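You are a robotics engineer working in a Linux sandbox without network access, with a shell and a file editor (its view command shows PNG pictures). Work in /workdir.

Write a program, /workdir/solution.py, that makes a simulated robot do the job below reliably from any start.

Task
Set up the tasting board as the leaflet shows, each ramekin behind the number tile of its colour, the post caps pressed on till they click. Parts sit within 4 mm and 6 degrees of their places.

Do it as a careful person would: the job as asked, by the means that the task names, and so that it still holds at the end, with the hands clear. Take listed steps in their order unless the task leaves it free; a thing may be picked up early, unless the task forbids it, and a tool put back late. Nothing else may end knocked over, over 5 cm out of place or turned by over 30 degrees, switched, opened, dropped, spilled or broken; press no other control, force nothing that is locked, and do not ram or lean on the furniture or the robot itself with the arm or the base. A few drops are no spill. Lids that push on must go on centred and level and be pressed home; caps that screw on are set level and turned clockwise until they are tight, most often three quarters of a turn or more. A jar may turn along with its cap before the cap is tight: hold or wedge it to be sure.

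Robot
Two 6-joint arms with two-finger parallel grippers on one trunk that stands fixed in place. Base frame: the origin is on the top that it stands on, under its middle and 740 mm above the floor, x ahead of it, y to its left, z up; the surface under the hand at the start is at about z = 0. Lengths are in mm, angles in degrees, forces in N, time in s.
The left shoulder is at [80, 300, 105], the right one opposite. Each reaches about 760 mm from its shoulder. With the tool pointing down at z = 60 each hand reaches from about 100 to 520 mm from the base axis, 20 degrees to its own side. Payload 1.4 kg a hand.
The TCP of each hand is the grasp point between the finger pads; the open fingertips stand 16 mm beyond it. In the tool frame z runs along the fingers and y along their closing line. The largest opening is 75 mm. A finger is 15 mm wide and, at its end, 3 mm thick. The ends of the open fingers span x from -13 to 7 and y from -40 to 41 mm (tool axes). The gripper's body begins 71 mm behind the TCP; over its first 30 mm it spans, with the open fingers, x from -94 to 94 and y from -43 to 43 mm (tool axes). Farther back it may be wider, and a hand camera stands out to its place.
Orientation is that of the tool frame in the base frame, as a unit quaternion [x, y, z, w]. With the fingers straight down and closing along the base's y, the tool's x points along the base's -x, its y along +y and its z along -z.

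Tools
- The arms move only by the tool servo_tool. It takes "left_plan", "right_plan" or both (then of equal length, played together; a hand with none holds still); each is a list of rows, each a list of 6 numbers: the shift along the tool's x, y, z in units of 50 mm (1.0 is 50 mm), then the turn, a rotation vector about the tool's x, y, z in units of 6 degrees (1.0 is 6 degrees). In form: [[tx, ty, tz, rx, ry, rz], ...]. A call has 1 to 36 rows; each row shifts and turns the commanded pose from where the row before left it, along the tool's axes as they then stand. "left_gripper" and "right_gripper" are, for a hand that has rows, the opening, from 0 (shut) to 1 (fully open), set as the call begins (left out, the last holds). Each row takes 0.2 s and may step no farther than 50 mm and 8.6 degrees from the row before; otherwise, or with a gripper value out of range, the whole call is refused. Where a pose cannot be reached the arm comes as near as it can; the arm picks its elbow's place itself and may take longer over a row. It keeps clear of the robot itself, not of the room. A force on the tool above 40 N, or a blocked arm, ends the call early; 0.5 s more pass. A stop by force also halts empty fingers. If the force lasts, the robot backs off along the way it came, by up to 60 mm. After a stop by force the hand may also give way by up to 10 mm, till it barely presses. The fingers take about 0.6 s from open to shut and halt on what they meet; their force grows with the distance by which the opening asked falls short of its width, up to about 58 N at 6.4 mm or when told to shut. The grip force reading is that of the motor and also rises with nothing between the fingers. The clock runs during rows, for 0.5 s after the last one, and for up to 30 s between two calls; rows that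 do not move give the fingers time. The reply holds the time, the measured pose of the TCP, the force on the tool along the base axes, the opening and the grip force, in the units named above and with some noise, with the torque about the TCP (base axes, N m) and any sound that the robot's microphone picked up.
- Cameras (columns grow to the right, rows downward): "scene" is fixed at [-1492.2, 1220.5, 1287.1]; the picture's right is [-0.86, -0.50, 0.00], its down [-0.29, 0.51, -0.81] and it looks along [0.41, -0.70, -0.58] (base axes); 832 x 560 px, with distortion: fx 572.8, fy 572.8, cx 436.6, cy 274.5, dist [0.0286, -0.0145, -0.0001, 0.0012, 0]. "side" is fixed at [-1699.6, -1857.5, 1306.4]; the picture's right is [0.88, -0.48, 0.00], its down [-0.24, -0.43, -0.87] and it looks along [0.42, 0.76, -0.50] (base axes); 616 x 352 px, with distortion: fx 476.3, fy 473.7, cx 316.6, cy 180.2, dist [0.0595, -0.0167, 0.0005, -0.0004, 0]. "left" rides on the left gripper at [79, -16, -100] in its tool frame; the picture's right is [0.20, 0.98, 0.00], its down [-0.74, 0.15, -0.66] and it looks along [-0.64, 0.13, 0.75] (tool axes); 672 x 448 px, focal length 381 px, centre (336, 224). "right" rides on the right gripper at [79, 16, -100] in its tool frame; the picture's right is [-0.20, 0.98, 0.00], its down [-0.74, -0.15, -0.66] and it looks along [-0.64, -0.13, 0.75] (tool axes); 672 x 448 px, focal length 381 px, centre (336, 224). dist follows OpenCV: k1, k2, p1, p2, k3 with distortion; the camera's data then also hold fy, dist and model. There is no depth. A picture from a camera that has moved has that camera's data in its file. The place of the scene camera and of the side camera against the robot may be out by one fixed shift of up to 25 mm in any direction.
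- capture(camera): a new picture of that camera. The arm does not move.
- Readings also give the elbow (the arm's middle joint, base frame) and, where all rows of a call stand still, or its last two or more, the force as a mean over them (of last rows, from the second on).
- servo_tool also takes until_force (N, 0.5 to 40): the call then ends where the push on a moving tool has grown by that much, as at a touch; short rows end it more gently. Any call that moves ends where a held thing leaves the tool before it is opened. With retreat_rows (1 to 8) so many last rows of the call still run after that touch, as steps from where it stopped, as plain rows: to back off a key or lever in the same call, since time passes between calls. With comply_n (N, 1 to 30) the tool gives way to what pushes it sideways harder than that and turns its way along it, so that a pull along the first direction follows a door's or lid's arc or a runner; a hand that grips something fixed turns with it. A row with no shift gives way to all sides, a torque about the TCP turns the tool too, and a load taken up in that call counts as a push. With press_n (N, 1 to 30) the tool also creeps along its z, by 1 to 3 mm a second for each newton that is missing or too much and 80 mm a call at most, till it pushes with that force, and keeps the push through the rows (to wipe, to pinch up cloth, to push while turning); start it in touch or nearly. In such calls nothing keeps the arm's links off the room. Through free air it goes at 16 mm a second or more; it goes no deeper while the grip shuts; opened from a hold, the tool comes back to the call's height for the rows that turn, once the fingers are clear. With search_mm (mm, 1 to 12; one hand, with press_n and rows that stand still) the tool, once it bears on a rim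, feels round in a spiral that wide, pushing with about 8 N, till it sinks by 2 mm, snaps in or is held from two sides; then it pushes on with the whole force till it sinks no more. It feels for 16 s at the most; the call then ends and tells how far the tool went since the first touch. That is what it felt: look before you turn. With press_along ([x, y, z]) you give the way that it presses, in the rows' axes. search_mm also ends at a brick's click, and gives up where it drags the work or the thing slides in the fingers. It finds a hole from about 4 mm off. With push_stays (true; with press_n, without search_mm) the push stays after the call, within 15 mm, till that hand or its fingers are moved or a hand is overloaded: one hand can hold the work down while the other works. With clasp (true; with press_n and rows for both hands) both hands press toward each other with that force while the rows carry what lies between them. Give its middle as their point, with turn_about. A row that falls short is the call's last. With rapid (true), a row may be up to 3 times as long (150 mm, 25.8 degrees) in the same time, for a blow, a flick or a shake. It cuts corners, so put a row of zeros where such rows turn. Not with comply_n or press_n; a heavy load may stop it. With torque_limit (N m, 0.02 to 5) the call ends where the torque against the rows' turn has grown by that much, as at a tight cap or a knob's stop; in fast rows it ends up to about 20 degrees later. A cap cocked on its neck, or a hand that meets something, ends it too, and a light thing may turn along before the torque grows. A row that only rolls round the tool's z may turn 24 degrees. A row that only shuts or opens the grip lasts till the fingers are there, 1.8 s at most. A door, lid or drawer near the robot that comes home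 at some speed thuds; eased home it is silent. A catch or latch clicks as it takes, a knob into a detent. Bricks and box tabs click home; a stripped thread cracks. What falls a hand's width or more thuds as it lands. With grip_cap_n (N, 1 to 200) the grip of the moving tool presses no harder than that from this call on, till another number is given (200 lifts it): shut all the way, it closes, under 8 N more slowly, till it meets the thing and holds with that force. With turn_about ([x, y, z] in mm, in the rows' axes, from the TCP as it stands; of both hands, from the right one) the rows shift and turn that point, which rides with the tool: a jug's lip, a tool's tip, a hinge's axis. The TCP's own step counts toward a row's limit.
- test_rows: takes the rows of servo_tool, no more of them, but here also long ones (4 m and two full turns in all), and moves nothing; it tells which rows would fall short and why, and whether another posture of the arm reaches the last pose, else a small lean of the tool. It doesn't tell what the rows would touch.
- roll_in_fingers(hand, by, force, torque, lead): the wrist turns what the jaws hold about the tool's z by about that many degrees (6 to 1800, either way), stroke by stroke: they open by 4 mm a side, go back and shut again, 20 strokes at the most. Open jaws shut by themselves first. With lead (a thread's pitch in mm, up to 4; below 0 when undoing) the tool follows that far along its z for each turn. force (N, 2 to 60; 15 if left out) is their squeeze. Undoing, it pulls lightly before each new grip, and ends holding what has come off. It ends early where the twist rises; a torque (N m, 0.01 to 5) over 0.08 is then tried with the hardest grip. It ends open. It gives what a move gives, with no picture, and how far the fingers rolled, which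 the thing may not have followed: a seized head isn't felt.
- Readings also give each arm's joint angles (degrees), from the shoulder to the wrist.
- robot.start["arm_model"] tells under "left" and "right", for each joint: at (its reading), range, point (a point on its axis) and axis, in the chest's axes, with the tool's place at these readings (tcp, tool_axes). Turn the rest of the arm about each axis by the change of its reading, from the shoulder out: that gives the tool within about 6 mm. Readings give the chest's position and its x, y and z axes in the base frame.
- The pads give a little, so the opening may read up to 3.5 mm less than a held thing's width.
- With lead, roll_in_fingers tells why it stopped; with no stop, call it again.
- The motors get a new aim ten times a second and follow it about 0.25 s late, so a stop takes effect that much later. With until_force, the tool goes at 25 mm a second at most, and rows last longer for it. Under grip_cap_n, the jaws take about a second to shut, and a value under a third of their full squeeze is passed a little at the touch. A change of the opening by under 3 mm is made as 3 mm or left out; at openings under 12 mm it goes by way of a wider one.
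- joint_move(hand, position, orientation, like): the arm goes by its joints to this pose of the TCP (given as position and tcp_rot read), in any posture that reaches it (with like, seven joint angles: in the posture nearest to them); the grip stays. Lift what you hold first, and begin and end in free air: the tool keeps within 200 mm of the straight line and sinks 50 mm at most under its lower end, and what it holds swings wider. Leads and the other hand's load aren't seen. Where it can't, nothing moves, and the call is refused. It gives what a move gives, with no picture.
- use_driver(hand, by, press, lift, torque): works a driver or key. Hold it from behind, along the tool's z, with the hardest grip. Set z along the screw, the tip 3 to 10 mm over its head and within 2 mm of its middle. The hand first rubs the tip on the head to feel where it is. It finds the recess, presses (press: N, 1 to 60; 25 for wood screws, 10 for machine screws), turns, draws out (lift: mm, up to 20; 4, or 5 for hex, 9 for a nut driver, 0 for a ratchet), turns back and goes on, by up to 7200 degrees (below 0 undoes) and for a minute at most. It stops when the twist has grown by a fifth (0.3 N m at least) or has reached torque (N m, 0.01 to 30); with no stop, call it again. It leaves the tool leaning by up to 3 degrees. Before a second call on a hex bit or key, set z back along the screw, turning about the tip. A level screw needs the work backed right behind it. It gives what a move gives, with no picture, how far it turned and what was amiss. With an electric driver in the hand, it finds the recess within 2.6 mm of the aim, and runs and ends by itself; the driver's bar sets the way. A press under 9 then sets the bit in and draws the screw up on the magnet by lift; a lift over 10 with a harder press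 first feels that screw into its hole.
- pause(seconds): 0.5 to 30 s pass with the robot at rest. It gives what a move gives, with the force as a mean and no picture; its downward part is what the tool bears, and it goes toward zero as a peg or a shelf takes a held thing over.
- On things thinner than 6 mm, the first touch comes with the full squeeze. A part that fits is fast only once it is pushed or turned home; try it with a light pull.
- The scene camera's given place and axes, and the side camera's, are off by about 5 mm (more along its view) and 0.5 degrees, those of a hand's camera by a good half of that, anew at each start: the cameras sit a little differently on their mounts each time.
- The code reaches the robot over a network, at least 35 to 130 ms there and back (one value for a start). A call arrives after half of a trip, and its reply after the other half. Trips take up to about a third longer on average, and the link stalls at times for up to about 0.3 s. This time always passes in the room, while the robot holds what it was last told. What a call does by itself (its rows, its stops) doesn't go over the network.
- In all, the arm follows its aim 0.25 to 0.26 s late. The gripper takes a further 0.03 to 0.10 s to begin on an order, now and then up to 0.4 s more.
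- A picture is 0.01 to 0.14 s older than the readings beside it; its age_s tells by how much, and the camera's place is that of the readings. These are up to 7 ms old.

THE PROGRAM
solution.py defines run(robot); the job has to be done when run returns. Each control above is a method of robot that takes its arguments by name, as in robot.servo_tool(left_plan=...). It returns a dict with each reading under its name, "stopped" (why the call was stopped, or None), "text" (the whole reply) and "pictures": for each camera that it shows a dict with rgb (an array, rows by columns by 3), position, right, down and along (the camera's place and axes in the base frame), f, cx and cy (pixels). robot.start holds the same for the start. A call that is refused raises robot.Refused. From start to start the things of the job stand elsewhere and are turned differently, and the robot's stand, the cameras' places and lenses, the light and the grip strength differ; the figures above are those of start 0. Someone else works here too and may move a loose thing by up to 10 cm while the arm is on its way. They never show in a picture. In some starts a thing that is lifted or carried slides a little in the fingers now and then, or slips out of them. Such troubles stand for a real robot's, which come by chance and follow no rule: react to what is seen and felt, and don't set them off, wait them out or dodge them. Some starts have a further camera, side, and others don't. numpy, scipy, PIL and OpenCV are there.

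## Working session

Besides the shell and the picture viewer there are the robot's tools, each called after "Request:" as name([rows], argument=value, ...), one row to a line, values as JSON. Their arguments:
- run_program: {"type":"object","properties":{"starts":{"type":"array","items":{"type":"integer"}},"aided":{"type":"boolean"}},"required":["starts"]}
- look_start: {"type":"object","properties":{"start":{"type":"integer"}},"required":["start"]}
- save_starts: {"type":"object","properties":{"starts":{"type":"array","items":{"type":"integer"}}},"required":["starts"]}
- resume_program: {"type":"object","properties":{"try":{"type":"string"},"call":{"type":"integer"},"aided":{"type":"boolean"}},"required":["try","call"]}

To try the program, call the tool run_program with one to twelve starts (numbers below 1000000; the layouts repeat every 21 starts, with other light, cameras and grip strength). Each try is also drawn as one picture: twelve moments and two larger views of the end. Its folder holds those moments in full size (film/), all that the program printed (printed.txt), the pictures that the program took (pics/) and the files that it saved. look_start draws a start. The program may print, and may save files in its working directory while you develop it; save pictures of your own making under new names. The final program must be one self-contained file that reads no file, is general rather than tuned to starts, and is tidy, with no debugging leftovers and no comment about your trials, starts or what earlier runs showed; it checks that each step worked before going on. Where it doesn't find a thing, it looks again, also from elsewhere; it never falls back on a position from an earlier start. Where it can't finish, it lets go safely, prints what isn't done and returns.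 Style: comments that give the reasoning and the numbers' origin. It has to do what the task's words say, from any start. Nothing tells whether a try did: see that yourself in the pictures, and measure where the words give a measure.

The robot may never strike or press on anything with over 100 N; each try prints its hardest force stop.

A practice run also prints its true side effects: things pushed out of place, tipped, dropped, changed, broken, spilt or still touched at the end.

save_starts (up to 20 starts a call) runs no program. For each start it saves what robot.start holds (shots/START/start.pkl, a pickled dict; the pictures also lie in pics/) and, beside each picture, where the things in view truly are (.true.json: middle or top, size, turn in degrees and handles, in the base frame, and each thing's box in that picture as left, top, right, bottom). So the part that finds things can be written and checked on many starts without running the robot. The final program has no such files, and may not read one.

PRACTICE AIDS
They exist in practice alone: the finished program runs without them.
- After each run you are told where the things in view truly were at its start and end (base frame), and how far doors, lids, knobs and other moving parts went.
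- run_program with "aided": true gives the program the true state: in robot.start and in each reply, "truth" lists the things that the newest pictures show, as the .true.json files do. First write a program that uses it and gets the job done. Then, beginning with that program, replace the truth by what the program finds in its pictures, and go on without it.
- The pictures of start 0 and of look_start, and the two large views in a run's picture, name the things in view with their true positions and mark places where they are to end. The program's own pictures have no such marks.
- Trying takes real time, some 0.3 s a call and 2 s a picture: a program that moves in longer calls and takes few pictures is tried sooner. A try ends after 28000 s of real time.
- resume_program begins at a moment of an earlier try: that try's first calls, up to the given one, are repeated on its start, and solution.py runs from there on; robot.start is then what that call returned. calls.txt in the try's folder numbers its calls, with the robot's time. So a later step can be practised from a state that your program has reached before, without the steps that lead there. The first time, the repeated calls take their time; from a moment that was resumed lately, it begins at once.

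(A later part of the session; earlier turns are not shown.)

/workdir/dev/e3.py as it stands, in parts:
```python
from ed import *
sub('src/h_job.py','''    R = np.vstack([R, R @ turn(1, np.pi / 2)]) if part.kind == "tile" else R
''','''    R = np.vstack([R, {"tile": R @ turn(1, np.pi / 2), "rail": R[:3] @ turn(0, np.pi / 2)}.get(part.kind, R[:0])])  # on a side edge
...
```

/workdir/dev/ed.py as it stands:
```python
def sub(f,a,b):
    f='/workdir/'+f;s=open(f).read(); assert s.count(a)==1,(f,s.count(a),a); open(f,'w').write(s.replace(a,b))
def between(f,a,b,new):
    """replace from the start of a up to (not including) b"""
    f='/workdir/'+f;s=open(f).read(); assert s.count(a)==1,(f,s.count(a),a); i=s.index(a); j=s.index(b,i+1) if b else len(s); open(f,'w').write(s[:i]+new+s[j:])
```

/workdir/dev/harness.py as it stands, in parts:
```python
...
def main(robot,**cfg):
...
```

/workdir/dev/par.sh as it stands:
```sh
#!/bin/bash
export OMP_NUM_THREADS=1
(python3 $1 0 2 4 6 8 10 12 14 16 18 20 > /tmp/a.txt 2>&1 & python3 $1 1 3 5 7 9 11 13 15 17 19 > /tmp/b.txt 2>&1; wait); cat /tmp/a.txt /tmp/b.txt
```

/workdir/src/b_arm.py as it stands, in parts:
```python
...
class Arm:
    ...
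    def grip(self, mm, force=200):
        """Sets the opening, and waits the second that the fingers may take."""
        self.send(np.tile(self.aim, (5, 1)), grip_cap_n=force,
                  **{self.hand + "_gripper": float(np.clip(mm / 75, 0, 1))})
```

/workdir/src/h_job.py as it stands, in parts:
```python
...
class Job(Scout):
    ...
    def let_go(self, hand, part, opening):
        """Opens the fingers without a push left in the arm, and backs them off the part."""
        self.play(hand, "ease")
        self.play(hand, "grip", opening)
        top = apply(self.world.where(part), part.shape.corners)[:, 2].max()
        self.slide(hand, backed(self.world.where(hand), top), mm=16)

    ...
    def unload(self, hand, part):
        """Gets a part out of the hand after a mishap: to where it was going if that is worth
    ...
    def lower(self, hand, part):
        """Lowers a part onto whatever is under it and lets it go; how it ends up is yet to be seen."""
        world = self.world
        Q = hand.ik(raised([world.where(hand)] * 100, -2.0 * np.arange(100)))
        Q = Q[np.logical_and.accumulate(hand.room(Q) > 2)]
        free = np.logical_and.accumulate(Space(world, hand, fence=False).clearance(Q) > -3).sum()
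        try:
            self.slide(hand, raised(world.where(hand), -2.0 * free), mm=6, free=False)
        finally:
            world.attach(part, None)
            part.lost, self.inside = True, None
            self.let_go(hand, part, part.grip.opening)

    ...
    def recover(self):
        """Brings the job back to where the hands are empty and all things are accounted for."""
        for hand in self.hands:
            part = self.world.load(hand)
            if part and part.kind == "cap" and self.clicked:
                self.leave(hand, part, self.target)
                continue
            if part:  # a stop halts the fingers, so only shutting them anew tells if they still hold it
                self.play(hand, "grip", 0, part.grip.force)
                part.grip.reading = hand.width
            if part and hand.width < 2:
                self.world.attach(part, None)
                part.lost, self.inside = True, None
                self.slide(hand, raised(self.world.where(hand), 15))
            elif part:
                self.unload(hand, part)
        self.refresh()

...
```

```bash
cd /workdir/dev && python3 - <<'E'
from ed import *
sub('src/h_job.py','''            elif part:
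                self.unload(hand, part)
''','''            elif part and part.kind != "spoon" and abs(hand.width - part.grip.width) > 5:  # caught anyhow as it fell
                self.lower(hand, part)
            elif part:
                self.unload(hand, part)
''')
sub('src/h_job.py','''            part.lost, self.inside = True, None
            self.let_go(hand, part, part.grip.opening)''','''            part.lost, self.inside = True, None
            self.let_go(hand, part, hand.width + 14)''')
E
cat fake.py | head -60; cat smoke.py stub.py; ./par.sh fake.py
```

```text
"""kinematic dry run of the whole job: no pictures, perfect arm"""
from t26 import *
import harness
from harness import name
class M: good=True;share=1;sought=100;found=100
class Fake(Job):
    def play(s,hand,action,*a,**k):
        s.calls+=1
        if action=='follow':
            hand.arm.q=np.array(a[0][-1]);s.world.moved(hand,hand.arm.q)
        if action=='grip': hand.width=a[0] if a[0] else s.w
        s.clicked=action=='push' and getattr(s.world.load(hand),'kind',0)=='cap' or s.clicked
    def slide(s,hand,tool,**k):
        if k.get('free')==False and not s.world.load(hand): tool=raised(tool,2.5)
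        super().slide(hand,tool,**k)
    def seek(s,part,views):
        T=part.T;c=apply(T,part.shape.centre);part.lost=False
        part.T=flat(*c[:2]) @flat(0,0,0,heading(T)) if (abs(T[2,2])>.5 if part.kind=='rail' else T[2,2]>(.98 if part.kind=='tile' else .8)) else flat(*c[:2],LYING[part.kind][0],np.arctan2(T[1,2],T[0,2]))@laid(part,T)
    def look(s,hand): s.looks+=1;return {t:M for t in s.world.things if t.shape}
    def take(s,hand,part,grip):
        s.w=grip.width;s.out+=' %s%s%d'%(hand.name[0].upper(),part.kind[:2],np.arccos(min(1,-grip.tool[2,2]))/DEG);return super().take(hand,part,grip)
    def watch(s,*a):
        s.val=0;r=super().watch(*a);s.out+='(%s)'%('--' if r is None else '%.1f'%s.val);return r
    def peer(s,target,worth,*a,**k):
        def w(c,v):
            x=worth(c,v);s.val=max(getattr(s,'val',0),x);return x
        return super().peer(target,w,*a,**k)
    def check_colours(s,kind): pass
    def gauge(s,spoon):
        s.world.choose=lambda *a:(100,100);super().gauge(spoon)
    @contextmanager
    def guarded(s):
        n=len(s.troubles)
        with Job.guarded(s): yield
        if len(s.troubles)>n: s.out+=' !!'+s.troubles[-1]
if __name__=='__main__':
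  for n in map(int,sys.argv[1:]):
    t0=time.time();J=loadjob(n);J.__class__=Fake;J.out=str(n);J.calls=J.looks=0
    try:
        for kind in J.steps:
            if not J.step(kind): J.out+=' FAILED'
        J.out+=' rev%s'%J.review();J.finish()
    except Exception as e: J.out+=' EXC '+repr(e);import traceback;traceback.print_exc() if not isinstance(e,RuntimeError) else 0
    print(J.out,'calls',J.calls,J.looks,'%.0fs'%(time.time()-t0),flush=True)
import sys; sys.path[:0]=['/workdir/dev','/workdir/src']
import harness
def run(robot): harness.main(robot,tmax=170)
import sys; sys.path[:0]=['/workdir/dev','/workdir/src']
import harness
def run(robot): harness.main(robot)
The tasting board is set up.
0 Lra11 Lra12 Lra23 Lra35 Rpo24(0.4) Rpo11 Lpo54(0.3) Lra36(0.4) Lca20(0.2) Rca39(0.2) Rsp45(0.2)(0.2) Rsp49(0.2)(0.2) Rsp59(0.2)(0.2) Lsp49(0.1)(0.2) Rsp59(0.2)(0.2) Lti5(0.3) Rti5(0.2) Lti10(0.2) Lti15(0.2) revTrue calls 361 168 18s
The tasting board is set up.
2 Lra18 Lra24 Lra36 Lra42 Rpo12(0.4) Rpo42(0.5) Rra30(0.3) Rca9(0.2) Lca34(0.2) Rsp29(0.2)(0.2) Rsp34(0.2)(0.2) Rsp44(0.2)(0.2) Rsp60(0.2)(0.2) Rti5(0.3) Lti10(0.2) Rti5(0.3) Rti5(0.2) revTrue calls 325 153 13s
The tasting board is set up.
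4 Lra11 Lra12 Lra11 Lra30 Lpo17(0.3) Lpo29(0.2) Rra41(0.3) Lca20(0.2) Lca29(0.2) Lsp34(0.2)(0.2) Lsp39(0.2)(0.1) Lsp49(0.2)(0.2) Lsp59(0.2)(0.2) Lti9(0.3) Lti4(0.3) Lti4(0.4) Lti0(0.3) revTrue calls 321 153 11s
The tasting board is set up.
6 Lra12 Lra17 Lra36 Lra35 Rpo12(0.4) Lpo36(0.4) Rra36(0.4) Lca29(0.2) Rca40(0.2) Rsp35(0.2)(0.1) Rsp49(0.2)(0.2) Lsp60(0.1)(0.2) Rsp30(0.2)(0.2) Rsp59(0.2)(0.2) Lti10(0.2) Lti10(0.2) Lti15(0.3) Rti5(0.2) revTrue calls 348 163 30s
The tasting board is set up.
8 Lra11 Lra11 Lra11 Lra18 Rpo12(0.4) Lpo36(0.4) Lra24(0.4) Lca9(0.2) Rca20(0.2) Rsp29(0.2)(0.3) Rsp39(0.2)(0.2) Rsp14(--) Rsp54(0.2)(0.2) Lsp64(0.2)(0.2) Lti5(0.3) Rti5(0.2) Lti5(0.3) Rti10(0.3) revTrue calls 346 160 21s
The tasting board is set up.
10 Lra12 Lra18 Lra30 Lra41 Rpo11(0.4) Lpo53(0.2) Rra36(0.3) Lca19(0.3) Rca34(0.2) Rsp34(0.2)(0.2) Rsp44(0.2)(0.2) Rsp54(0.2)(0.2) Rsp59(0.2)(0.2) Lti4(0.3) Rti4(0.2) Rti10(0.3) Rti15(0.2) revTrue calls 327 153 13s
The tasting board is set up.
12 Lra11 Lra12 Lra18 Lra29 Rpo12(0.5) Lpo54(0.1) Rra30(0.4) Lca14(0.2) Rca29(0.2) Rsp34(0.2)(0.2) Rsp39(0.2)(0.2) Rsp54(0.2)(0.2) Lsp45(0.1)(0.1) Rsp54(0.2)(0.2) Rti4(0.2) Lti4(0.2) Rti4(0.2) Rti9(0.2) revTrue calls 348 163 18s
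The tasting board is set up.
14 Lra11 Lra12 Lra18 Lra29 Rpo30(0.4) Lpo48(0.1) Lra30(0.4) Rca39(0.3) Lca19(0.2) Rsp45(0.2)(0.2) Rsp50(0.2)(0.2) Rsp59(0.2)(0.1) Lsp44(0.1)(0.1) Rsp60(0.2)(0.2) Rti5(0.2) Lti5(0.2) Lti5(0.2) Lti10(0.2) revTrue calls 346 163 19s
The tasting board is set up.
16 Lra12 Lra12 Lra24 Lra35 Rpo24(0.4) Lpo48(0.2) Lra36(0.3) Lca14(0.2) Rca39(0.2) Rsp45(0.2)(0.2) Rsp15(0.1) Rsp50(0.2)(0.2) Rsp60(0.2)(0.2) Lsp65(0.2)(0.2) Rti5(0.3) Lti5(0.3) Rti15(0.3) Rti15(0.2) revTrue calls 346 161 23s
The tasting board is set up.
18 Lra11 Lra11 Lra11 Lra23 Rpo18(0.4) Lpo42(0.2) Lra17(0.3) Lca9(0.2) Lca45(0.2) Rsp40(0.2)(0.2) Rsp45(0.2)(0.2) Rsp55(0.2)(0.2) Rsp60(0.2)(0.2) Rti5(0.3) Lti5(0.2) Lti5(0.3) Lti5(0.2) revTrue calls 326 153 19s
The tasting board is set up.
20 Lra12 Lra12 Lra23 Lra36 Rpo18(0.4) Rpo48(0.4) Lra35(0.3) Lca14(0.2) Rca25(0.2) Rsp35(0.2)(0.2) Rsp45(0.2)(0.2) Rsp50(0.1)(0.2) Rsp60(0.1)(0.2) Rti5(0.3) Lti5(0.2) Rti10(0.3) Lti15(0.3) revTrue calls 323 153 19s
The tasting board is set up.
1 Lra18 Lra17 Lra30 Lra42 Rpo11(0.3) Rpo47(0.4) Rra36(0.3) Lca29(0.3) Rca34(0.2) Rsp34(0.2)(0.2) Rsp45(0.1)(0.2) Lsp60(0.2)(0.1) Rsp45(0.2)(0.2) Rsp59(0.2)(0.2) Lti9(0.2) Rti4(0.2) Lti9(0.2) Lti19(0.2) revTrue calls 349 163 19s
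The tasting board is set up.
3 Lra11 Lra23 Lra23 Lra47 Lpo29(0.2) Rpo24(0.2) Rra42(0.3) Lca29(0.2) Lca45(0.2) Rsp54(0.2)(0.2) Lsp59(0.2)(0.2) Rsp19(0.2) Lsp49(0.2)(0.2) Rsp14(0.3) Lsp59(0.1)(0.2) Lti9(0.3) Lti9(0.4) Lti9(0.3) Lti14(0.4) revTrue calls 356 169 33s
The tasting board is set up.
5 Lra11 Lra11 Lra11 Lra24 Rpo11(0.3) Lpo53(0.1) Rra36(0.4) Lca14(0.3) Rca25(0.2) Rsp34(0.2)(0.2) Rsp45(0.2)(0.2) Rsp59(0.2)(0.2) Lsp39(0.1)(0.2) Rsp59(0.2)(0.2) Lti4(0.2) Lti9(0.3) Rti4(0.2) Rti14(0.2) revTrue calls 351 163 18s
The tasting board is set up.
7 Lra12 Lra12 Lra11 Lra24 Rpo11(0.5) Rpo41(0.4) Rra18(0.4) Lca10(0.2) Rca24(0.2) Rsp29(0.2)(0.3) Rsp34(0.2)(0.2) Rsp44(0.2)(0.2) Rsp59(0.2)(0.2) Lti5(0.2) Lti5(0.4) Rti5(0.2) Rti5(0.3) revTrue calls 327 153 21s
The tasting board is set up.
9 Lra11 Lra12 Lra17 Lra29 Rpo30(0.4) Rpo12 Lpo42(0.2) Lra29(0.3) Lca15(0.2) Rca34(0.2) Rsp49(0.2)(0.2) Rsp55(0.2)(0.2) Rsp60(0.2)(0.2) Lsp70(0.2)(0.2) Rti9(0.2) Lti4(0.2) Rti14(0.3) Rti19(0.3) revTrue calls 340 158 19s
The tasting board is set up.
11 Lra11 Lra12 Lra17 Lra36 Rpo23(0.4) Lpo53(--) Lra36(0.4) Lca14(0.2) Rca29(0.2) Rsp45(0.2)(0.2) Rsp50(0.2)(0.2) Rsp60(0.2)(0.2) Lsp45(0.1)(0.1) Rsp60(0.1)(0.2) Lti4(0.2) Rti4(0.2) Lti9(0.2) Lti14(0.2) revTrue calls 348 162 17s
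The tasting board is set up.
13 Lra11 Lra11 Lra23 Lra35 Rpo24(0.4) Lpo54(0.2) Lra35(0.4) Lca14(0.2) Rca24(0.2) Rsp45(0.2)(0.2) Rsp14(0.2) Rsp50(0.1)(0.1) Rsp59(0.2)(0.2) Rsp59(0.2)(0.2) Rti5(0.3) Lti5(0.2) Rti10(0.2) Lti10(0.3) revTrue calls 344 161 27s
The tasting board is set up.
15 Lra11 Lra11 Lra24 Lra36 Rpo17(0.4) Lpo47(0.2) Lra42(0.4) Lca19(0.2) Rca24(0.2) Rsp40(0.2)(0.2) Rsp50(0.2)(0.2) Lsp60(0.1)(0.0) Rsp50(0.2)(0.1) Rsp60(0.2)(0.2) Rti4(0.2) Lti9(0.2) Rti9(0.2) Rti19(0.2) revTrue calls 346 163 18s
The tasting board is set up.
17 Lra18 Lra30 Lra29 Lra35 Rpo18(0.3) Lpo36(0.1) Rra42(0.4) Lca39(0.2) Lca44(0.2) Lsp50(0.2)(0.2) Lsp59(0.2)(0.2) Rsp40(0.2)(0.2) Lsp59(0.2)(0.2) Lti10(0.2) Lti10(0.2) Lti15(0.4) Lti20(0.4) revTrue calls 323 153 16s
The tasting board is set up.
19 Lra12 Lra17 Lra24 Lra35 Rpo23(0.4) Rpo53(0.3) Lra30(0.4) Lca14(0.3) Rca24(0.2) Rsp45(0.2)(0.2) Rsp50(0.2)(0.2) Rsp55(0.2)(0.2) Rsp60(0.2)(0.2) Rti4(0.3) Lti4(0.2) Rti14(0.3) Rti14(0.2) revTrue calls 325 153 17s
```

```bash
cd /workdir && cat > solution.py <<'E'
import sys; sys.path[:0]=['/workdir/dev','/workdir/src']
import harness
def run(robot):
    harness.main(robot,tmax=3500,drops=dict(ramekin=1,rail=3))
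E
```

```text
(no output)
```

Request:
run_program(starts=[58,60,61,63,64,65,66,67,68,69,71,72], aided=true)

```text
start 58: the program ran to its end; ended at 1556 s after 734 calls; force stops 0; side effects: none; picture: runs/029_start58/film.png
truly, at the start (base frame, mm): tasting board middle [442.0, 33.0, 12.0], turned -78.0 degrees; tasting ramekin middle [437.0, 319.0, 17.0], turned -79.0 degrees; number tile middle [323.0, 31.0, 23.0], turned -85.0 degrees; tasting spoon middle [355.0, -324.0, 70.0], turned -65.0 degrees; tasting ramekin middle [257.0, 168.0, 17.0], turned -78.0 degrees; number tile middle [336.0, -112.0, 23.0], turned -85.0 degrees; tasting spoon middle [406.0, -297.0, 70.0], turned 0.0 degrees; tasting ramekin middle [560.0, 437.0, 17.0], turned -103.0 degrees; number tile middle [316.0, 103.0, 23.0], turned -85.0 degrees; tasting spoon middle [463.0, -273.0, 70.0], turned -65.0 degrees; tasting ramekin middle [365.0, 268.0, 17.0], turned -104.0 degrees; number tile middle [330.0, -40.0, 23.0], turned -85.0 degrees; tasting spoon middle [518.0, -247.0, 70.0], turned -65.0 degrees; rail post middle [435.0, -187.0, 49.0], turned -81.0 degrees; rail post middle [506.0, -176.0, 49.0], turned -81.0 degrees; spoon rail middle [173.0, -40.0, 6.0], turned -66.0 degrees
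truly, at the end (base frame, mm): tasting board middle [442.0, 33.0, 12.0], turned -78.0 degrees; tasting ramekin middle [412.0, 144.0, 33.0], turned -113.0 degrees; number tile middle [363.0, 133.0, 32.0], turned -78.0 degrees; tasting spoon middle [517.0, -68.0, 81.0], turned -78.0 degrees; tasting ramekin middle [428.0, 70.0, 33.0], turned -83.0 degrees; tasting spoon middle [469.0, 155.0, 81.0], turned -77.0 degrees; tasting ramekin middle [443.0, -5.0, 33.0], turned -152.0 degrees; number tile middle [395.0, -15.0, 32.0], turned -77.0 degrees; tasting spoon middle [500.0, 6.0, 81.0], turned -76.0 degrees; tasting ramekin middle [459.0, -80.0, 33.0], turned -155.0 degrees; number tile middle [410.0, -89.0, 32.0], turned -79.0 degrees; tasting spoon middle [485.0, 81.0, 81.0], turned -79.0 degrees; rail post middle [460.0, 197.0, 53.0], turned 11.0 degrees; rail post middle [525.0, -109.0, 53.0], turned -79.0 degrees; spoon rail middle [492.0, 43.0, 80.0], turned -78.0 degrees; post cap middle [525.0, -109.0, 95.0], turned -143.0 degrees
The tasting board is set up.

start 60: the program ran to its end; ended at 1520 s after 733 calls; force stops 0; side effects: none; picture: runs/029_start60/film.png
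truly, at the start (base frame, mm): tasting board middle [401.0, 32.0, 12.0], turned -78.0 degrees; tasting ramekin middle [486.0, 325.0, 17.0], turned -83.0 degrees; number tile middle [258.0, 74.0, 23.0], turned -83.0 degrees; tasting spoon middle [377.0, -253.0, 70.0], turned -110.0 degrees; tasting ramekin middle [404.0, 264.0, 17.0], turned -77.0 degrees; number tile middle [276.0, -68.0, 23.0], turned -83.0 degrees; tasting spoon middle [434.0, -273.0, 70.0], turned -106.0 degrees; tasting ramekin middle [438.0, 429.0, 17.0], turned -91.0 degrees; number tile middle [248.0, 146.0, 23.0], turned -83.0 degrees; tasting spoon middle [490.0, -293.0, 70.0], turned -110.0 degrees; tasting ramekin middle [313.0, 318.0, 17.0], turned -79.0 degrees; number tile middle [267.0, 3.0, 23.0], turned -83.0 degrees; tasting spoon middle [546.0, -313.0, 70.0], turned -110.0 degrees; rail post middle [419.0, -185.0, 49.0], turned -83.0 degrees; rail post middle [490.0, -176.0, 49.0], turned -83.0 degrees; spoon rail middle [126.0, 31.0, 6.0], turned -98.0 degrees
truly, at the end (base frame, mm): tasting board middle [401.0, 32.0, 12.0], turned -78.0 degrees; tasting ramekin middle [371.0, 142.0, 33.0], turned -116.0 degrees; number tile middle [323.0, 132.0, 32.0], turned -79.0 degrees; tasting spoon middle [475.0, -68.0, 81.0], turned -78.0 degrees; tasting ramekin middle [387.0, 68.0, 33.0], turned -105.0 degrees; number tile middle [338.0, 58.0, 32.0], turned -78.0 degrees; tasting spoon middle [460.0, 5.0, 81.0], turned -79.0 degrees; tasting ramekin middle [403.0, -6.0, 33.0], turned -155.0 degrees; number tile middle [354.0, -16.0, 32.0], turned -78.0 degrees; tasting spoon middle [445.0, 79.0, 81.0], turned -78.0 degrees; tasting ramekin middle [418.0, -80.0, 33.0], turned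 -128.0 degrees; number tile middle [370.0, -92.0, 32.0], turned -78.0 degrees; tasting spoon middle [429.0, 155.0, 81.0], turned -79.0 degrees; rail post middle [421.0, 195.0, 53.0], turned 13.0 degrees; rail post middle [484.0, -110.0, 53.0], turned -78.0 degrees; spoon rail middle [452.0, 42.0, 80.0], turned -78.0 degrees
The tasting board is set up.

start 61: the program ran to its end; ended at 1748 s after 853 calls; force stops 0; side effects: none; picture: runs/029_start61/film.png
truly, at the start (base frame, mm): tasting board middle [418.0, 25.0, 12.0], turned -76.0 degrees; tasting ramekin middle [560.0, 273.0, 17.0], turned -111.0 degrees; number tile middle [273.0, 34.0, 23.0], turned -83.0 degrees; tasting spoon middle [448.0, -375.0, 70.0], turned -73.0 degrees; tasting ramekin middle [417.0, 254.0, 17.0], turned -91.0 degrees; number tile middle [290.0, -109.0, 23.0], turned -83.0 degrees; tasting spoon middle [505.0, -358.0, 70.0], turned -73.0 degrees; tasting ramekin middle [514.0, 356.0, 17.0], turned -103.0 degrees; number tile middle [264.0, 106.0, 23.0], turned -83.0 degrees; tasting spoon middle [563.0, -341.0, 70.0], turned -73.0 degrees; tasting ramekin middle [350.0, 355.0, 17.0], turned -100.0 degrees; number tile middle [282.0, -37.0, 23.0], turned -83.0 degrees; tasting spoon middle [620.0, -324.0, 70.0], turned -73.0 degrees; rail post middle [431.0, -198.0, 49.0], turned -98.0 degrees; rail post middle [502.0, -207.0, 49.0], turned -98.0 degrees; spoon rail middle [241.0, -119.0, 6.0], turned 97.0 degrees
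truly, at the end (base frame, mm): tasting board middle [418.0, 25.0, 12.0], turned -76.0 degrees; tasting ramekin middle [383.0, 134.0, 33.0], turned -142.0 degrees; number tile middle [335.0, 121.0, 32.0], turned -76.0 degrees; tasting spoon middle [478.0, 0.0, 81.0], turned -77.0 degrees; tasting ramekin middle [402.0, 61.0, 33.0], turned -138.0 degrees; number tile middle [354.0, 48.0, 32.0], turned -75.0 degrees; tasting spoon middle [497.0, -72.0, 81.0], turned -75.0 degrees; tasting ramekin middle [422.0, -13.0, 33.0], turned -149.0 degrees; number tile middle [373.0, -26.0, 32.0], turned -75.0 degrees; tasting ramekin middle [440.0, -86.0, 33.0], turned -162.0 degrees; number tile middle [391.0, -99.0, 32.0], turned -76.0 degrees; rail post middle [430.0, 189.0, 53.0], turned -74.0 degrees; rail post middle [507.0, -114.0, 53.0], turned -76.0 degrees; spoon rail middle [468.0, 38.0, 80.0], turned 104.0 degrees; post cap middle [507.0, -114.0, 95.0], turned -146.0 degrees; post holder middle [465.0, -203.0, 10.0], turned -7.0 degrees
The tasting board is set up.

start 63: the program ran to its end; ended at 1520 s after 744 calls; force stops 0; side effects: none; picture: runs/029_start63/film.png
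truly, at the start (base frame, mm): tasting board middle [449.0, 32.0, 12.0], turned -82.0 degrees; tasting ramekin middle [483.0, 275.0, 17.0], turned -99.0 degrees; number tile middle [250.0, 114.0, 23.0], turned -98.0 degrees; tasting spoon middle [441.0, -375.0, 70.0], turned -59.0 degrees; tasting ramekin middle [398.0, 273.0, 17.0], turned -71.0 degrees; number tile middle [229.0, -28.0, 23.0], turned -98.0 degrees; tasting spoon middle [493.0, -345.0, 70.0], turned -59.0 degrees; tasting ramekin middle [460.0, 357.0, 17.0], turned -81.0 degrees; number tile middle [260.0, 185.0, 23.0], turned -98.0 degrees; tasting spoon middle [544.0, -314.0, 70.0], turned -59.0 degrees; tasting ramekin middle [333.0, 373.0, 17.0], turned -88.0 degrees; number tile middle [239.0, 43.0, 23.0], turned -98.0 degrees; tasting spoon middle [596.0, -284.0, 70.0], turned -59.0 degrees; rail post middle [441.0, -183.0, 49.0], turned -87.0 degrees; rail post middle [512.0, -179.0, 49.0], turned -87.0 degrees; spoon rail middle [343.0, 16.0, 6.0], turned -84.0 degrees
truly, at the end (base frame, mm): tasting board middle [449.0, 31.0, 12.0], turned -82.0 degrees; tasting ramekin middle [427.0, 144.0, 33.0], turned -121.0 degrees; number tile middle [377.0, 137.0, 32.0], turned -82.0 degrees; tasting spoon middle [515.0, -74.0, 81.0], turned -82.0 degrees; tasting ramekin middle [437.0, 69.0, 33.0], turned -24.0 degrees; number tile middle [388.0, 61.0, 32.0], turned -82.0 degrees; tasting spoon middle [505.0, 1.0, 81.0], turned -81.0 degrees; tasting ramekin middle [449.0, -7.0, 33.0], turned -112.0 degrees; number tile middle [398.0, -13.0, 32.0], turned -82.0 degrees; tasting spoon middle [484.0, 151.0, 81.0], turned -82.0 degrees; tasting ramekin middle [458.0, -82.0, 33.0], turned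 -141.0 degrees; number tile middle [409.0, -89.0, 32.0], turned -82.0 degrees; tasting spoon middle [495.0, 75.0, 81.0], turned -82.0 degrees; rail post middle [479.0, 193.0, 53.0], turned 8.0 degrees; rail post middle [521.0, -116.0, 53.0], turned -83.0 degrees; spoon rail middle [500.0, 38.0, 80.0], turned -82.0 degrees
The tasting board is set up.

start 64: the program ran to its end; ended at 2033 s after 1007 calls; force stops 0; side effects: none; picture: runs/029_start64/film.png
truly, at the start (base frame, mm): tasting board middle [432.0, -46.0, 12.0], turned -102.0 degrees; tasting ramekin middle [539.0, 176.0, 17.0], turned -91.0 degrees; number tile middle [300.0, 62.0, 23.0], turned -107.0 degrees; tasting spoon middle [418.0, -393.0, 70.0], turned -118.0 degrees; tasting ramekin middle [414.0, 192.0, 17.0], turned -101.0 degrees; number tile middle [258.0, -76.0, 23.0], turned -107.0 degrees; tasting spoon middle [471.0, -421.0, 70.0], turned -118.0 degrees; tasting ramekin middle [585.0, 284.0, 17.0], turned -86.0 degrees; tasting spoon middle [524.0, -448.0, 70.0], turned -118.0 degrees; tasting ramekin middle [471.0, 301.0, 17.0], turned -65.0 degrees; number tile middle [279.0, -7.0, 23.0], turned -107.0 degrees; tasting spoon middle [578.0, -476.0, 70.0], turned -118.0 degrees; rail post middle [372.0, -283.0, 49.0], turned -123.0 degrees; rail post middle [432.0, -322.0, 49.0], turned -123.0 degrees; spoon rail middle [182.0, 125.0, 6.0], turned -116.0 degrees; post cap middle [329.0, 212.0, 9.0], turned -98.0 degrees
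truly, at the end (base frame, mm): tasting board middle [433.0, -46.0, 12.0], turned -102.0 degrees; tasting ramekin middle [451.0, 67.0, 33.0], turned -104.0 degrees; number tile middle [401.0, 77.0, 32.0], turned -102.0 degrees; tasting spoon middle [461.0, -168.0, 81.0], turned -103.0 degrees; tasting ramekin middle [435.0, -8.0, 33.0], turned -149.0 degrees; number tile middle [386.0, 3.0, 32.0], turned -102.0 degrees; tasting spoon middle [477.0, -94.0, 81.0], turned -103.0 degrees; tasting ramekin middle [420.0, -82.0, 33.0], turned -141.0 degrees; number tile middle [370.0, -72.0, 32.0], turned -102.0 degrees; tasting spoon middle [506.0, 54.0, 81.0], turned -101.0 degrees; tasting ramekin middle [404.0, -158.0, 33.0], turned -120.0 degrees; number tile middle [355.0, -147.0, 32.0], turned 78.0 degrees; tasting spoon middle [491.0, -19.0, 81.0], turned -102.0 degrees; rail post middle [515.0, 96.0, 53.0], turned 78.0 degrees; rail post middle [452.0, -210.0, 53.0], turned -102.0 degrees; spoon rail middle [484.0, -56.0, 80.0], turned 78.0 degrees
The tasting board is set up.

start 65: the program ran to its end; ended at 1769 s after 853 calls; force stops 0; side effects: none; picture: runs/029_start65/film.png
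truly, at the start (base frame, mm): tasting board middle [428.0, -105.0, 12.0], turned -99.0 degrees; tasting ramekin middle [502.0, 129.0, 17.0], turned -128.0 degrees; number tile middle [277.0, -89.0, 23.0], turned -110.0 degrees; tasting spoon middle [200.0, -449.0, 70.0], turned -93.0 degrees; tasting ramekin middle [389.0, 138.0, 17.0], turned -101.0 degrees; tasting spoon middle [259.0, -452.0, 70.0], turned -93.0 degrees; tasting ramekin middle [555.0, 237.0, 17.0], turned -104.0 degrees; number tile middle [301.0, -21.0, 23.0], turned -110.0 degrees; tasting spoon middle [319.0, -456.0, 70.0], turned -93.0 degrees; tasting ramekin middle [451.0, 243.0, 17.0], turned -106.0 degrees; number tile middle [253.0, -157.0, 23.0], turned -110.0 degrees; tasting spoon middle [379.0, -459.0, 70.0], turned -93.0 degrees; rail post middle [320.0, -370.0, 49.0], turned -94.0 degrees; rail post middle [392.0, -374.0, 49.0], turned -94.0 degrees; spoon rail middle [197.0, 84.0, 6.0], turned -103.0 degrees; post holder middle [356.0, -372.0, 10.0], turned -4.0 degrees
truly, at the end (base frame, mm): tasting board middle [442.0, -111.0, 12.0], turned -104.0 degrees; tasting ramekin middle [466.0, 1.0, 33.0], turned -158.0 degrees; number tile middle [417.0, 14.0, 32.0], turned -104.0 degrees; tasting spoon middle [484.0, -160.0, 81.0], turned -105.0 degrees; tasting ramekin middle [447.0, -73.0, 33.0], turned -132.0 degrees; number tile middle [398.0, -60.0, 32.0], turned -104.0 degrees; tasting spoon middle [464.0, -235.0, 81.0], turned -105.0 degrees; tasting ramekin middle [427.0, -145.0, 33.0], turned -168.0 degrees; number tile middle [378.0, -133.0, 32.0], turned -105.0 degrees; tasting spoon middle [503.0, -86.0, 81.0], turned -104.0 degrees; tasting ramekin middle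 [409.0, -220.0, 33.0], turned -150.0 degrees; number tile middle [359.0, -207.0, 32.0], turned -105.0 degrees; tasting spoon middle [522.0, -13.0, 81.0], turned -105.0 degrees; rail post middle [453.0, -274.0, 53.0], turned -105.0 degrees; rail post middle [532.0, 27.0, 53.0], turned -15.0 degrees; spoon rail middle [492.0, -123.0, 80.0], turned -105.0 degrees
The tasting board is set up.

start 66: the program ran to its end; ended at 1577 s after 789 calls; force stops 0; side effects: none; picture: runs/029_start66/film.png
truly, at the start (base frame, mm): tasting board middle [471.0, 95.0, 12.0], turned -100.0 degrees; tasting ramekin middle [560.0, 329.0, 17.0], turned -100.0 degrees; number tile middle [330.0, 118.0, 23.0], turned -106.0 degrees; tasting spoon middle [293.0, -181.0, 70.0], turned -98.0 degrees; tasting ramekin middle [327.0, 297.0, 17.0], turned -133.0 degrees; number tile middle [290.0, -20.0, 23.0], turned -106.0 degrees; tasting spoon middle [352.0, -190.0, 70.0], turned -98.0 degrees; tasting ramekin middle [684.0, 395.0, 17.0], turned -110.0 degrees; number tile middle [350.0, 187.0, 23.0], turned -106.0 degrees; tasting spoon middle [412.0, -198.0, 70.0], turned -98.0 degrees; tasting ramekin middle [463.0, 431.0, 17.0], turned -66.0 degrees; number tile middle [310.0, 49.0, 23.0], turned -106.0 degrees; tasting spoon middle [471.0, -206.0, 70.0], turned -98.0 degrees; rail post middle [372.0, -100.0, 49.0], turned -104.0 degrees; rail post middle [442.0, -117.0, 49.0], turned -104.0 degrees; spoon rail middle [221.0, 81.0, 6.0], turned 72.0 degrees
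truly, at the end (base frame, mm): tasting board middle [471.0, 95.0, 12.0], turned -100.0 degrees; tasting ramekin middle [485.0, 209.0, 33.0], turned -111.0 degrees; number tile middle [436.0, 218.0, 32.0], turned -100.0 degrees; tasting spoon middle [542.0, 198.0, 81.0], turned -101.0 degrees; tasting ramekin middle [471.0, 134.0, 33.0], turned -174.0 degrees; number tile middle [422.0, 143.0, 32.0], turned -100.0 degrees; tasting spoon middle [530.0, 123.0, 81.0], turned -101.0 degrees; tasting ramekin middle [459.0, 59.0, 33.0], turned 166.0 degrees; number tile middle [410.0, 67.0, 32.0], turned -100.0 degrees; tasting spoon middle [517.0, 49.0, 81.0], turned -99.0 degrees; tasting ramekin middle [446.0, -15.0, 33.0], turned -120.0 degrees; number tile middle [396.0, -8.0, 32.0], turned -100.0 degrees; tasting spoon middle [503.0, -25.0, 81.0], turned -99.0 degrees; rail post middle [549.0, 240.0, 53.0], turned -100.0 degrees; rail post middle [496.0, -68.0, 53.0], turned -100.0 degrees; spoon rail middle [523.0, 87.0, 80.0], turned 80.0 degrees
The tasting board is set up.

start 67: the program ran to its end; ended at 1360 s after 651 calls; force stops 0; side effects: none; picture: runs/029_start67/film.png
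truly, at the start (base frame, mm): tasting board middle [441.0, 168.0, 12.0], turned -98.0 degrees; tasting ramekin middle [504.0, 416.0, 17.0], turned -103.0 degrees; number tile middle [231.0, 251.0, 23.0], turned -83.0 degrees; tasting spoon middle [273.0, -109.0, 70.0], turned -128.0 degrees; tasting ramekin middle [411.0, 420.0, 17.0], turned -112.0 degrees; number tile middle [249.0, 108.0, 23.0], turned -83.0 degrees; tasting spoon middle [320.0, -147.0, 70.0], turned -128.0 degrees; tasting ramekin middle [589.0, 499.0, 17.0], turned -107.0 degrees; number tile middle [222.0, 323.0, 23.0], turned -83.0 degrees; tasting spoon middle [367.0, -184.0, 70.0], turned -128.0 degrees; tasting ramekin middle [438.0, 517.0, 17.0], turned -91.0 degrees; number tile middle [240.0, 180.0, 23.0], turned -83.0 degrees; tasting spoon middle [414.0, -221.0, 70.0], turned -128.0 degrees; rail post middle [339.0, -41.0, 49.0], turned -91.0 degrees; rail post middle [411.0, -42.0, 49.0], turned -91.0 degrees; spoon rail middle [334.0, 192.0, 6.0], turned -97.0 degrees
truly, at the end (base frame, mm): tasting board middle [441.0, 168.0, 12.0], turned -98.0 degrees; tasting ramekin middle [450.0, 282.0, 33.0], turned -126.0 degrees; number tile middle [401.0, 289.0, 32.0], turned -98.0 degrees; tasting spoon middle [509.0, 274.0, 81.0], turned -98.0 degrees; tasting ramekin middle [440.0, 207.0, 33.0], turned -136.0 degrees; number tile middle [391.0, 214.0, 32.0], turned -98.0 degrees; tasting spoon middle [488.0, 123.0, 81.0], turned -97.0 degrees; tasting ramekin middle [431.0, 131.0, 33.0], turned -136.0 degrees; number tile middle [380.0, 138.0, 32.0], turned -98.0 degrees; tasting spoon middle [477.0, 48.0, 81.0], turned -97.0 degrees; tasting ramekin middle [419.0, 56.0,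 33.0], turned -158.0 degrees; number tile middle [370.0, 62.0, 32.0], turned -98.0 degrees; tasting spoon middle [498.0, 198.0, 81.0], turned -98.0 degrees; rail post middle [514.0, 315.0, 53.0], turned -8.0 degrees; rail post middle [472.0, 6.0, 53.0], turned -97.0 degrees; spoon rail middle [492.0, 161.0, 80.0], turned -98.0 degrees
The tasting board is set up.

start 68: the program ran to its end; ended at 3501 s after 1342 calls; force stops 0; side effects: flight spoon1 is still touched; picture: runs/029_start68/film.png
truly, at the start (base frame, mm): tasting board middle [412.0, 14.0, 12.0], turned -93.0 degrees; tasting ramekin middle [465.0, 253.0, 17.0], turned -74.0 degrees; number tile middle [226.0, -34.0, 23.0], turned -107.0 degrees; tasting spoon middle [324.0, -327.0, 70.0], turned -102.0 degrees; tasting ramekin middle [349.0, 247.0, 17.0], turned -63.0 degrees; number tile middle [183.0, -172.0, 23.0], turned -107.0 degrees; tasting spoon middle [383.0, -340.0, 70.0], turned -102.0 degrees; tasting ramekin middle [478.0, 360.0, 17.0], turned -86.0 degrees; number tile middle [247.0, 35.0, 23.0], turned -107.0 degrees; tasting spoon middle [442.0, -352.0, 70.0], turned -102.0 degrees; tasting ramekin middle [384.0, 361.0, 17.0], turned -98.0 degrees; number tile middle [204.0, -103.0, 23.0], turned -107.0 degrees; tasting spoon middle [500.0, -365.0, 70.0], turned -102.0 degrees; rail post middle [314.0, -212.0, 49.0], turned -128.0 degrees; rail post middle [371.0, -256.0, 49.0], turned -128.0 degrees; spoon rail middle [298.0, 21.0, 6.0], turned -93.0 degrees
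truly, at the end (base frame, mm): tasting board middle [412.0, 14.0, 12.0], turned -93.0 degrees; tasting ramekin middle [412.0, 128.0, 33.0], turned -107.0 degrees; number tile middle [226.0, -34.0, 23.0], turned -107.0 degrees; tasting spoon middle [324.0, -327.0, 70.0], turned -102.0 degrees; tasting ramekin middle [408.0, 52.0, 33.0], turned -97.0 degrees; number tile middle [183.0, -172.0, 23.0], turned -107.0 degrees; tasting spoon middle [457.0, -102.0, 92.0], turned -94.0 degrees; tasting ramekin middle [404.0, -23.0, 33.0], turned -153.0 degrees; number tile middle [247.0, 35.0, 23.0], turned -107.0 degrees; tasting spoon middle [442.0, -352.0, 70.0], turned -102.0 degrees; tasting ramekin middle [399.0, -99.0, 33.0], turned -165.0 degrees; number tile middle [204.0, -103.0, 23.0], turned -107.0 degrees; tasting spoon middle [500.0, -365.0, 70.0], turned -102.0 degrees; rail post middle [455.0, -145.0, 53.0], turned 177.0 degrees; rail post middle [472.0, 167.0, 53.0], turned -93.0 degrees; spoon rail middle [464.0, 11.0, 80.0], turned 87.0 degrees

                                         ^^^^^^^^^^^^^^^^^^^^^^^^^^^^^^^^
RuntimeError: dev cutoff

start 69: the program ran to its end; ended at 1358 s after 672 calls; force stops 0; side effects: none; picture: runs/029_start69/film.png
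truly, at the start (base frame, mm): tasting board middle [440.0, -16.0, 12.0], turned -106.0 degrees; tasting ramekin middle [526.0, 213.0, 17.0], turned -107.0 degrees; number tile middle [283.0, 86.0, 23.0], turned -107.0 degrees; tasting spoon middle [231.0, -369.0, 70.0], turned -89.0 degrees; tasting ramekin middle [433.0, 215.0, 17.0], turned -103.0 degrees; number tile middle [242.0, -52.0, 23.0], turned -107.0 degrees; tasting spoon middle [291.0, -368.0, 70.0], turned -89.0 degrees; tasting ramekin middle [631.0, 251.0, 17.0], turned -132.0 degrees; number tile middle [303.0, 155.0, 23.0], turned -107.0 degrees; tasting spoon middle [350.0, -367.0, 70.0], turned -89.0 degrees; tasting ramekin middle [523.0, 302.0, 17.0], turned -80.0 degrees; number tile middle [262.0, 17.0, 23.0], turned -107.0 degrees; tasting spoon middle [410.0, -366.0, 70.0], turned -89.0 degrees; rail post middle [316.0, -218.0, 49.0], turned -92.0 degrees; spoon rail middle [325.0, 12.0, 6.0], turned -100.0 degrees; post cap middle [319.0, 239.0, 9.0], turned -133.0 degrees
truly, at the end (base frame, mm): tasting board middle [440.0, -16.0, 12.0], turned -106.0 degrees; tasting ramekin middle [464.0, 96.0, 33.0], turned -123.0 degrees; number tile middle [417.0, 109.0, 32.0], turned -106.0 degrees; tasting spoon middle [459.0, -140.0, 81.0], turned -106.0 degrees; tasting ramekin middle [444.0, 23.0, 33.0], turned -119.0 degrees; number tile middle [396.0, 36.0, 32.0], turned -106.0 degrees; tasting spoon middle [521.0, 79.0, 81.0], turned -105.0 degrees; tasting ramekin middle [424.0, -51.0, 33.0], turned -178.0 degrees; number tile middle [376.0, -38.0, 32.0], turned -106.0 degrees; tasting spoon middle [500.0, 6.0, 81.0], turned -106.0 degrees; tasting ramekin middle [404.0, -124.0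, 33.0], turned -126.0 degrees; number tile middle [355.0, -112.0, 32.0], turned -106.0 degrees; tasting spoon middle [479.0, -67.0, 81.0], turned -105.0 degrees; rail post middle [532.0, 120.0, 53.0], turned -16.0 degrees; rail post middle [449.0, -180.0, 53.0], turned -106.0 degrees; spoon rail middle [491.0, -30.0, 80.0], turned -105.0 degrees
The tasting board is set up.

start 71: the program ran to its end; ended at 2324 s after 978 calls; force stops 1, the hardest at 43 N; side effects: none; picture: runs/029_start71/film.png
truly, at the start (base frame, mm): tasting board middle [362.0, 23.0, 12.0], turned -90.0 degrees; tasting ramekin middle [414.0, 266.0, 17.0], turned -92.0 degrees; number tile middle [201.0, 26.0, 23.0], turned -94.0 degrees; tasting spoon middle [256.0, -369.0, 70.0], turned -63.0 degrees; tasting ramekin middle [334.0, 273.0, 17.0], turned -115.0 degrees; number tile middle [191.0, -118.0, 23.0], turned -94.0 degrees; tasting spoon middle [310.0, -341.0, 70.0], turned -65.0 degrees; tasting ramekin middle [513.0, 350.0, 17.0], turned -124.0 degrees; number tile middle [205.0, 98.0, 23.0], turned -94.0 degrees; tasting spoon middle [365.0, -316.0, 70.0], turned -63.0 degrees; tasting ramekin middle [411.0, 363.0, 17.0], turned -62.0 degrees; number tile middle [196.0, -46.0, 23.0], turned -94.0 degrees; tasting spoon middle [417.0, -289.0, 70.0], turned -4.0 degrees; rail post middle [283.0, -205.0, 49.0], turned -94.0 degrees; rail post middle [355.0, -209.0, 49.0], turned -94.0 degrees; spoon rail middle [249.0, 64.0, 6.0], turned -93.0 degrees
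truly, at the end (base frame, mm): tasting board middle [362.0, 23.0, 12.0], turned -90.0 degrees; tasting ramekin middle [355.0, 137.0, 33.0], turned -113.0 degrees; number tile middle [306.0, 138.0, 32.0], turned -91.0 degrees; tasting ramekin middle [355.0, 61.0, 33.0], turned -164.0 degrees; number tile middle [306.0, 61.0, 32.0], turned -90.0 degrees; tasting spoon middle [413.0, -91.0, 81.0], turned -90.0 degrees; tasting ramekin middle [355.0, -14.0, 33.0], turned -168.0 degrees; number tile middle [306.0, -14.0, 32.0], turned -90.0 degrees; tasting spoon middle [414.0, 62.0, 81.0], turned -91.0 degrees; tasting ramekin middle [355.0, -91.0, 33.0], turned -136.0 degrees; number tile middle [306.0, -91.0, 32.0], turned -91.0 degrees; tasting spoon middle [414.0, 138.0, 81.0], turned -90.0 degrees; rail post middle [415.0, 179.0, 53.0], turned 0.0 degrees; rail post middle [414.0, -133.0, 53.0], turned -90.0 degrees; spoon rail middle [414.0, 24.0, 80.0], turned -90.0 degrees; post cap middle [414.0, -133.0, 95.0], turned -76.0 degrees
The tasting board is set up.

start 72: the program ran to its end; ended at 1994 s after 918 calls; force stops 1, the hardest at 42 N; side effects: none; picture: runs/029_start72/film.png
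truly, at the start (base frame, mm): tasting board middle [444.0, 54.0, 12.0], turned -77.0 degrees; tasting ramekin middle [436.0, 287.0, 17.0], turned -79.0 degrees; number tile middle [256.0, -20.0, 23.0], turned -85.0 degrees; tasting spoon middle [357.0, -388.0, 70.0], turned -50.0 degrees; tasting ramekin middle [352.0, 274.0, 17.0], turned -73.0 degrees; number tile middle [270.0, -163.0, 23.0], turned -85.0 degrees; tasting spoon middle [403.0, -349.0, 70.0], turned -50.0 degrees; tasting ramekin middle [479.0, 381.0, 17.0], turned -86.0 degrees; number tile middle [249.0, 52.0, 23.0], turned -85.0 degrees; tasting spoon middle [449.0, -310.0, 70.0], turned -50.0 degrees; tasting ramekin middle [311.0, 379.0, 17.0], turned -82.0 degrees; number tile middle [263.0, -91.0, 23.0], turned -85.0 degrees; tasting spoon middle [494.0, -271.0, 70.0], turned -50.0 degrees; rail post middle [423.0, -195.0, 49.0], turned -97.0 degrees; rail post middle [495.0, -203.0, 49.0], turned -97.0 degrees; spoon rail middle [309.0, 14.0, 6.0], turned -77.0 degrees
truly, at the end (base frame, mm): tasting board middle [444.0, 54.0, 12.0], turned -77.0 degrees; tasting ramekin middle [414.0, 164.0, 33.0], turned -118.0 degrees; number tile middle [364.0, 153.0, 32.0], turned 103.0 degrees; tasting spoon middle [520.0, -46.0, 81.0], turned -79.0 degrees; tasting ramekin middle [430.0, 90.0, 33.0], turned -105.0 degrees; number tile middle [381.0, 78.0, 32.0], turned -77.0 degrees; tasting spoon middle [503.0, 28.0, 81.0], turned -78.0 degrees; tasting ramekin middle [446.0, 16.0, 33.0], turned -136.0 degrees; number tile middle [398.0, 5.0, 32.0], turned 102.0 degrees; tasting spoon middle [487.0, 101.0, 81.0], turned -79.0 degrees; tasting ramekin middle [463.0, -59.0, 33.0], turned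 -145.0 degrees; number tile middle [414.0, -70.0, 32.0], turned -77.0 degrees; tasting spoon middle [471.0, 177.0, 81.0], turned -76.0 degrees; rail post middle [461.0, 218.0, 53.0], turned 12.0 degrees; rail post middle [528.0, -87.0, 53.0], turned -78.0 degrees; spoon rail middle [494.0, 65.0, 80.0], turned -78.0 degrees
The tasting board is set up.
```

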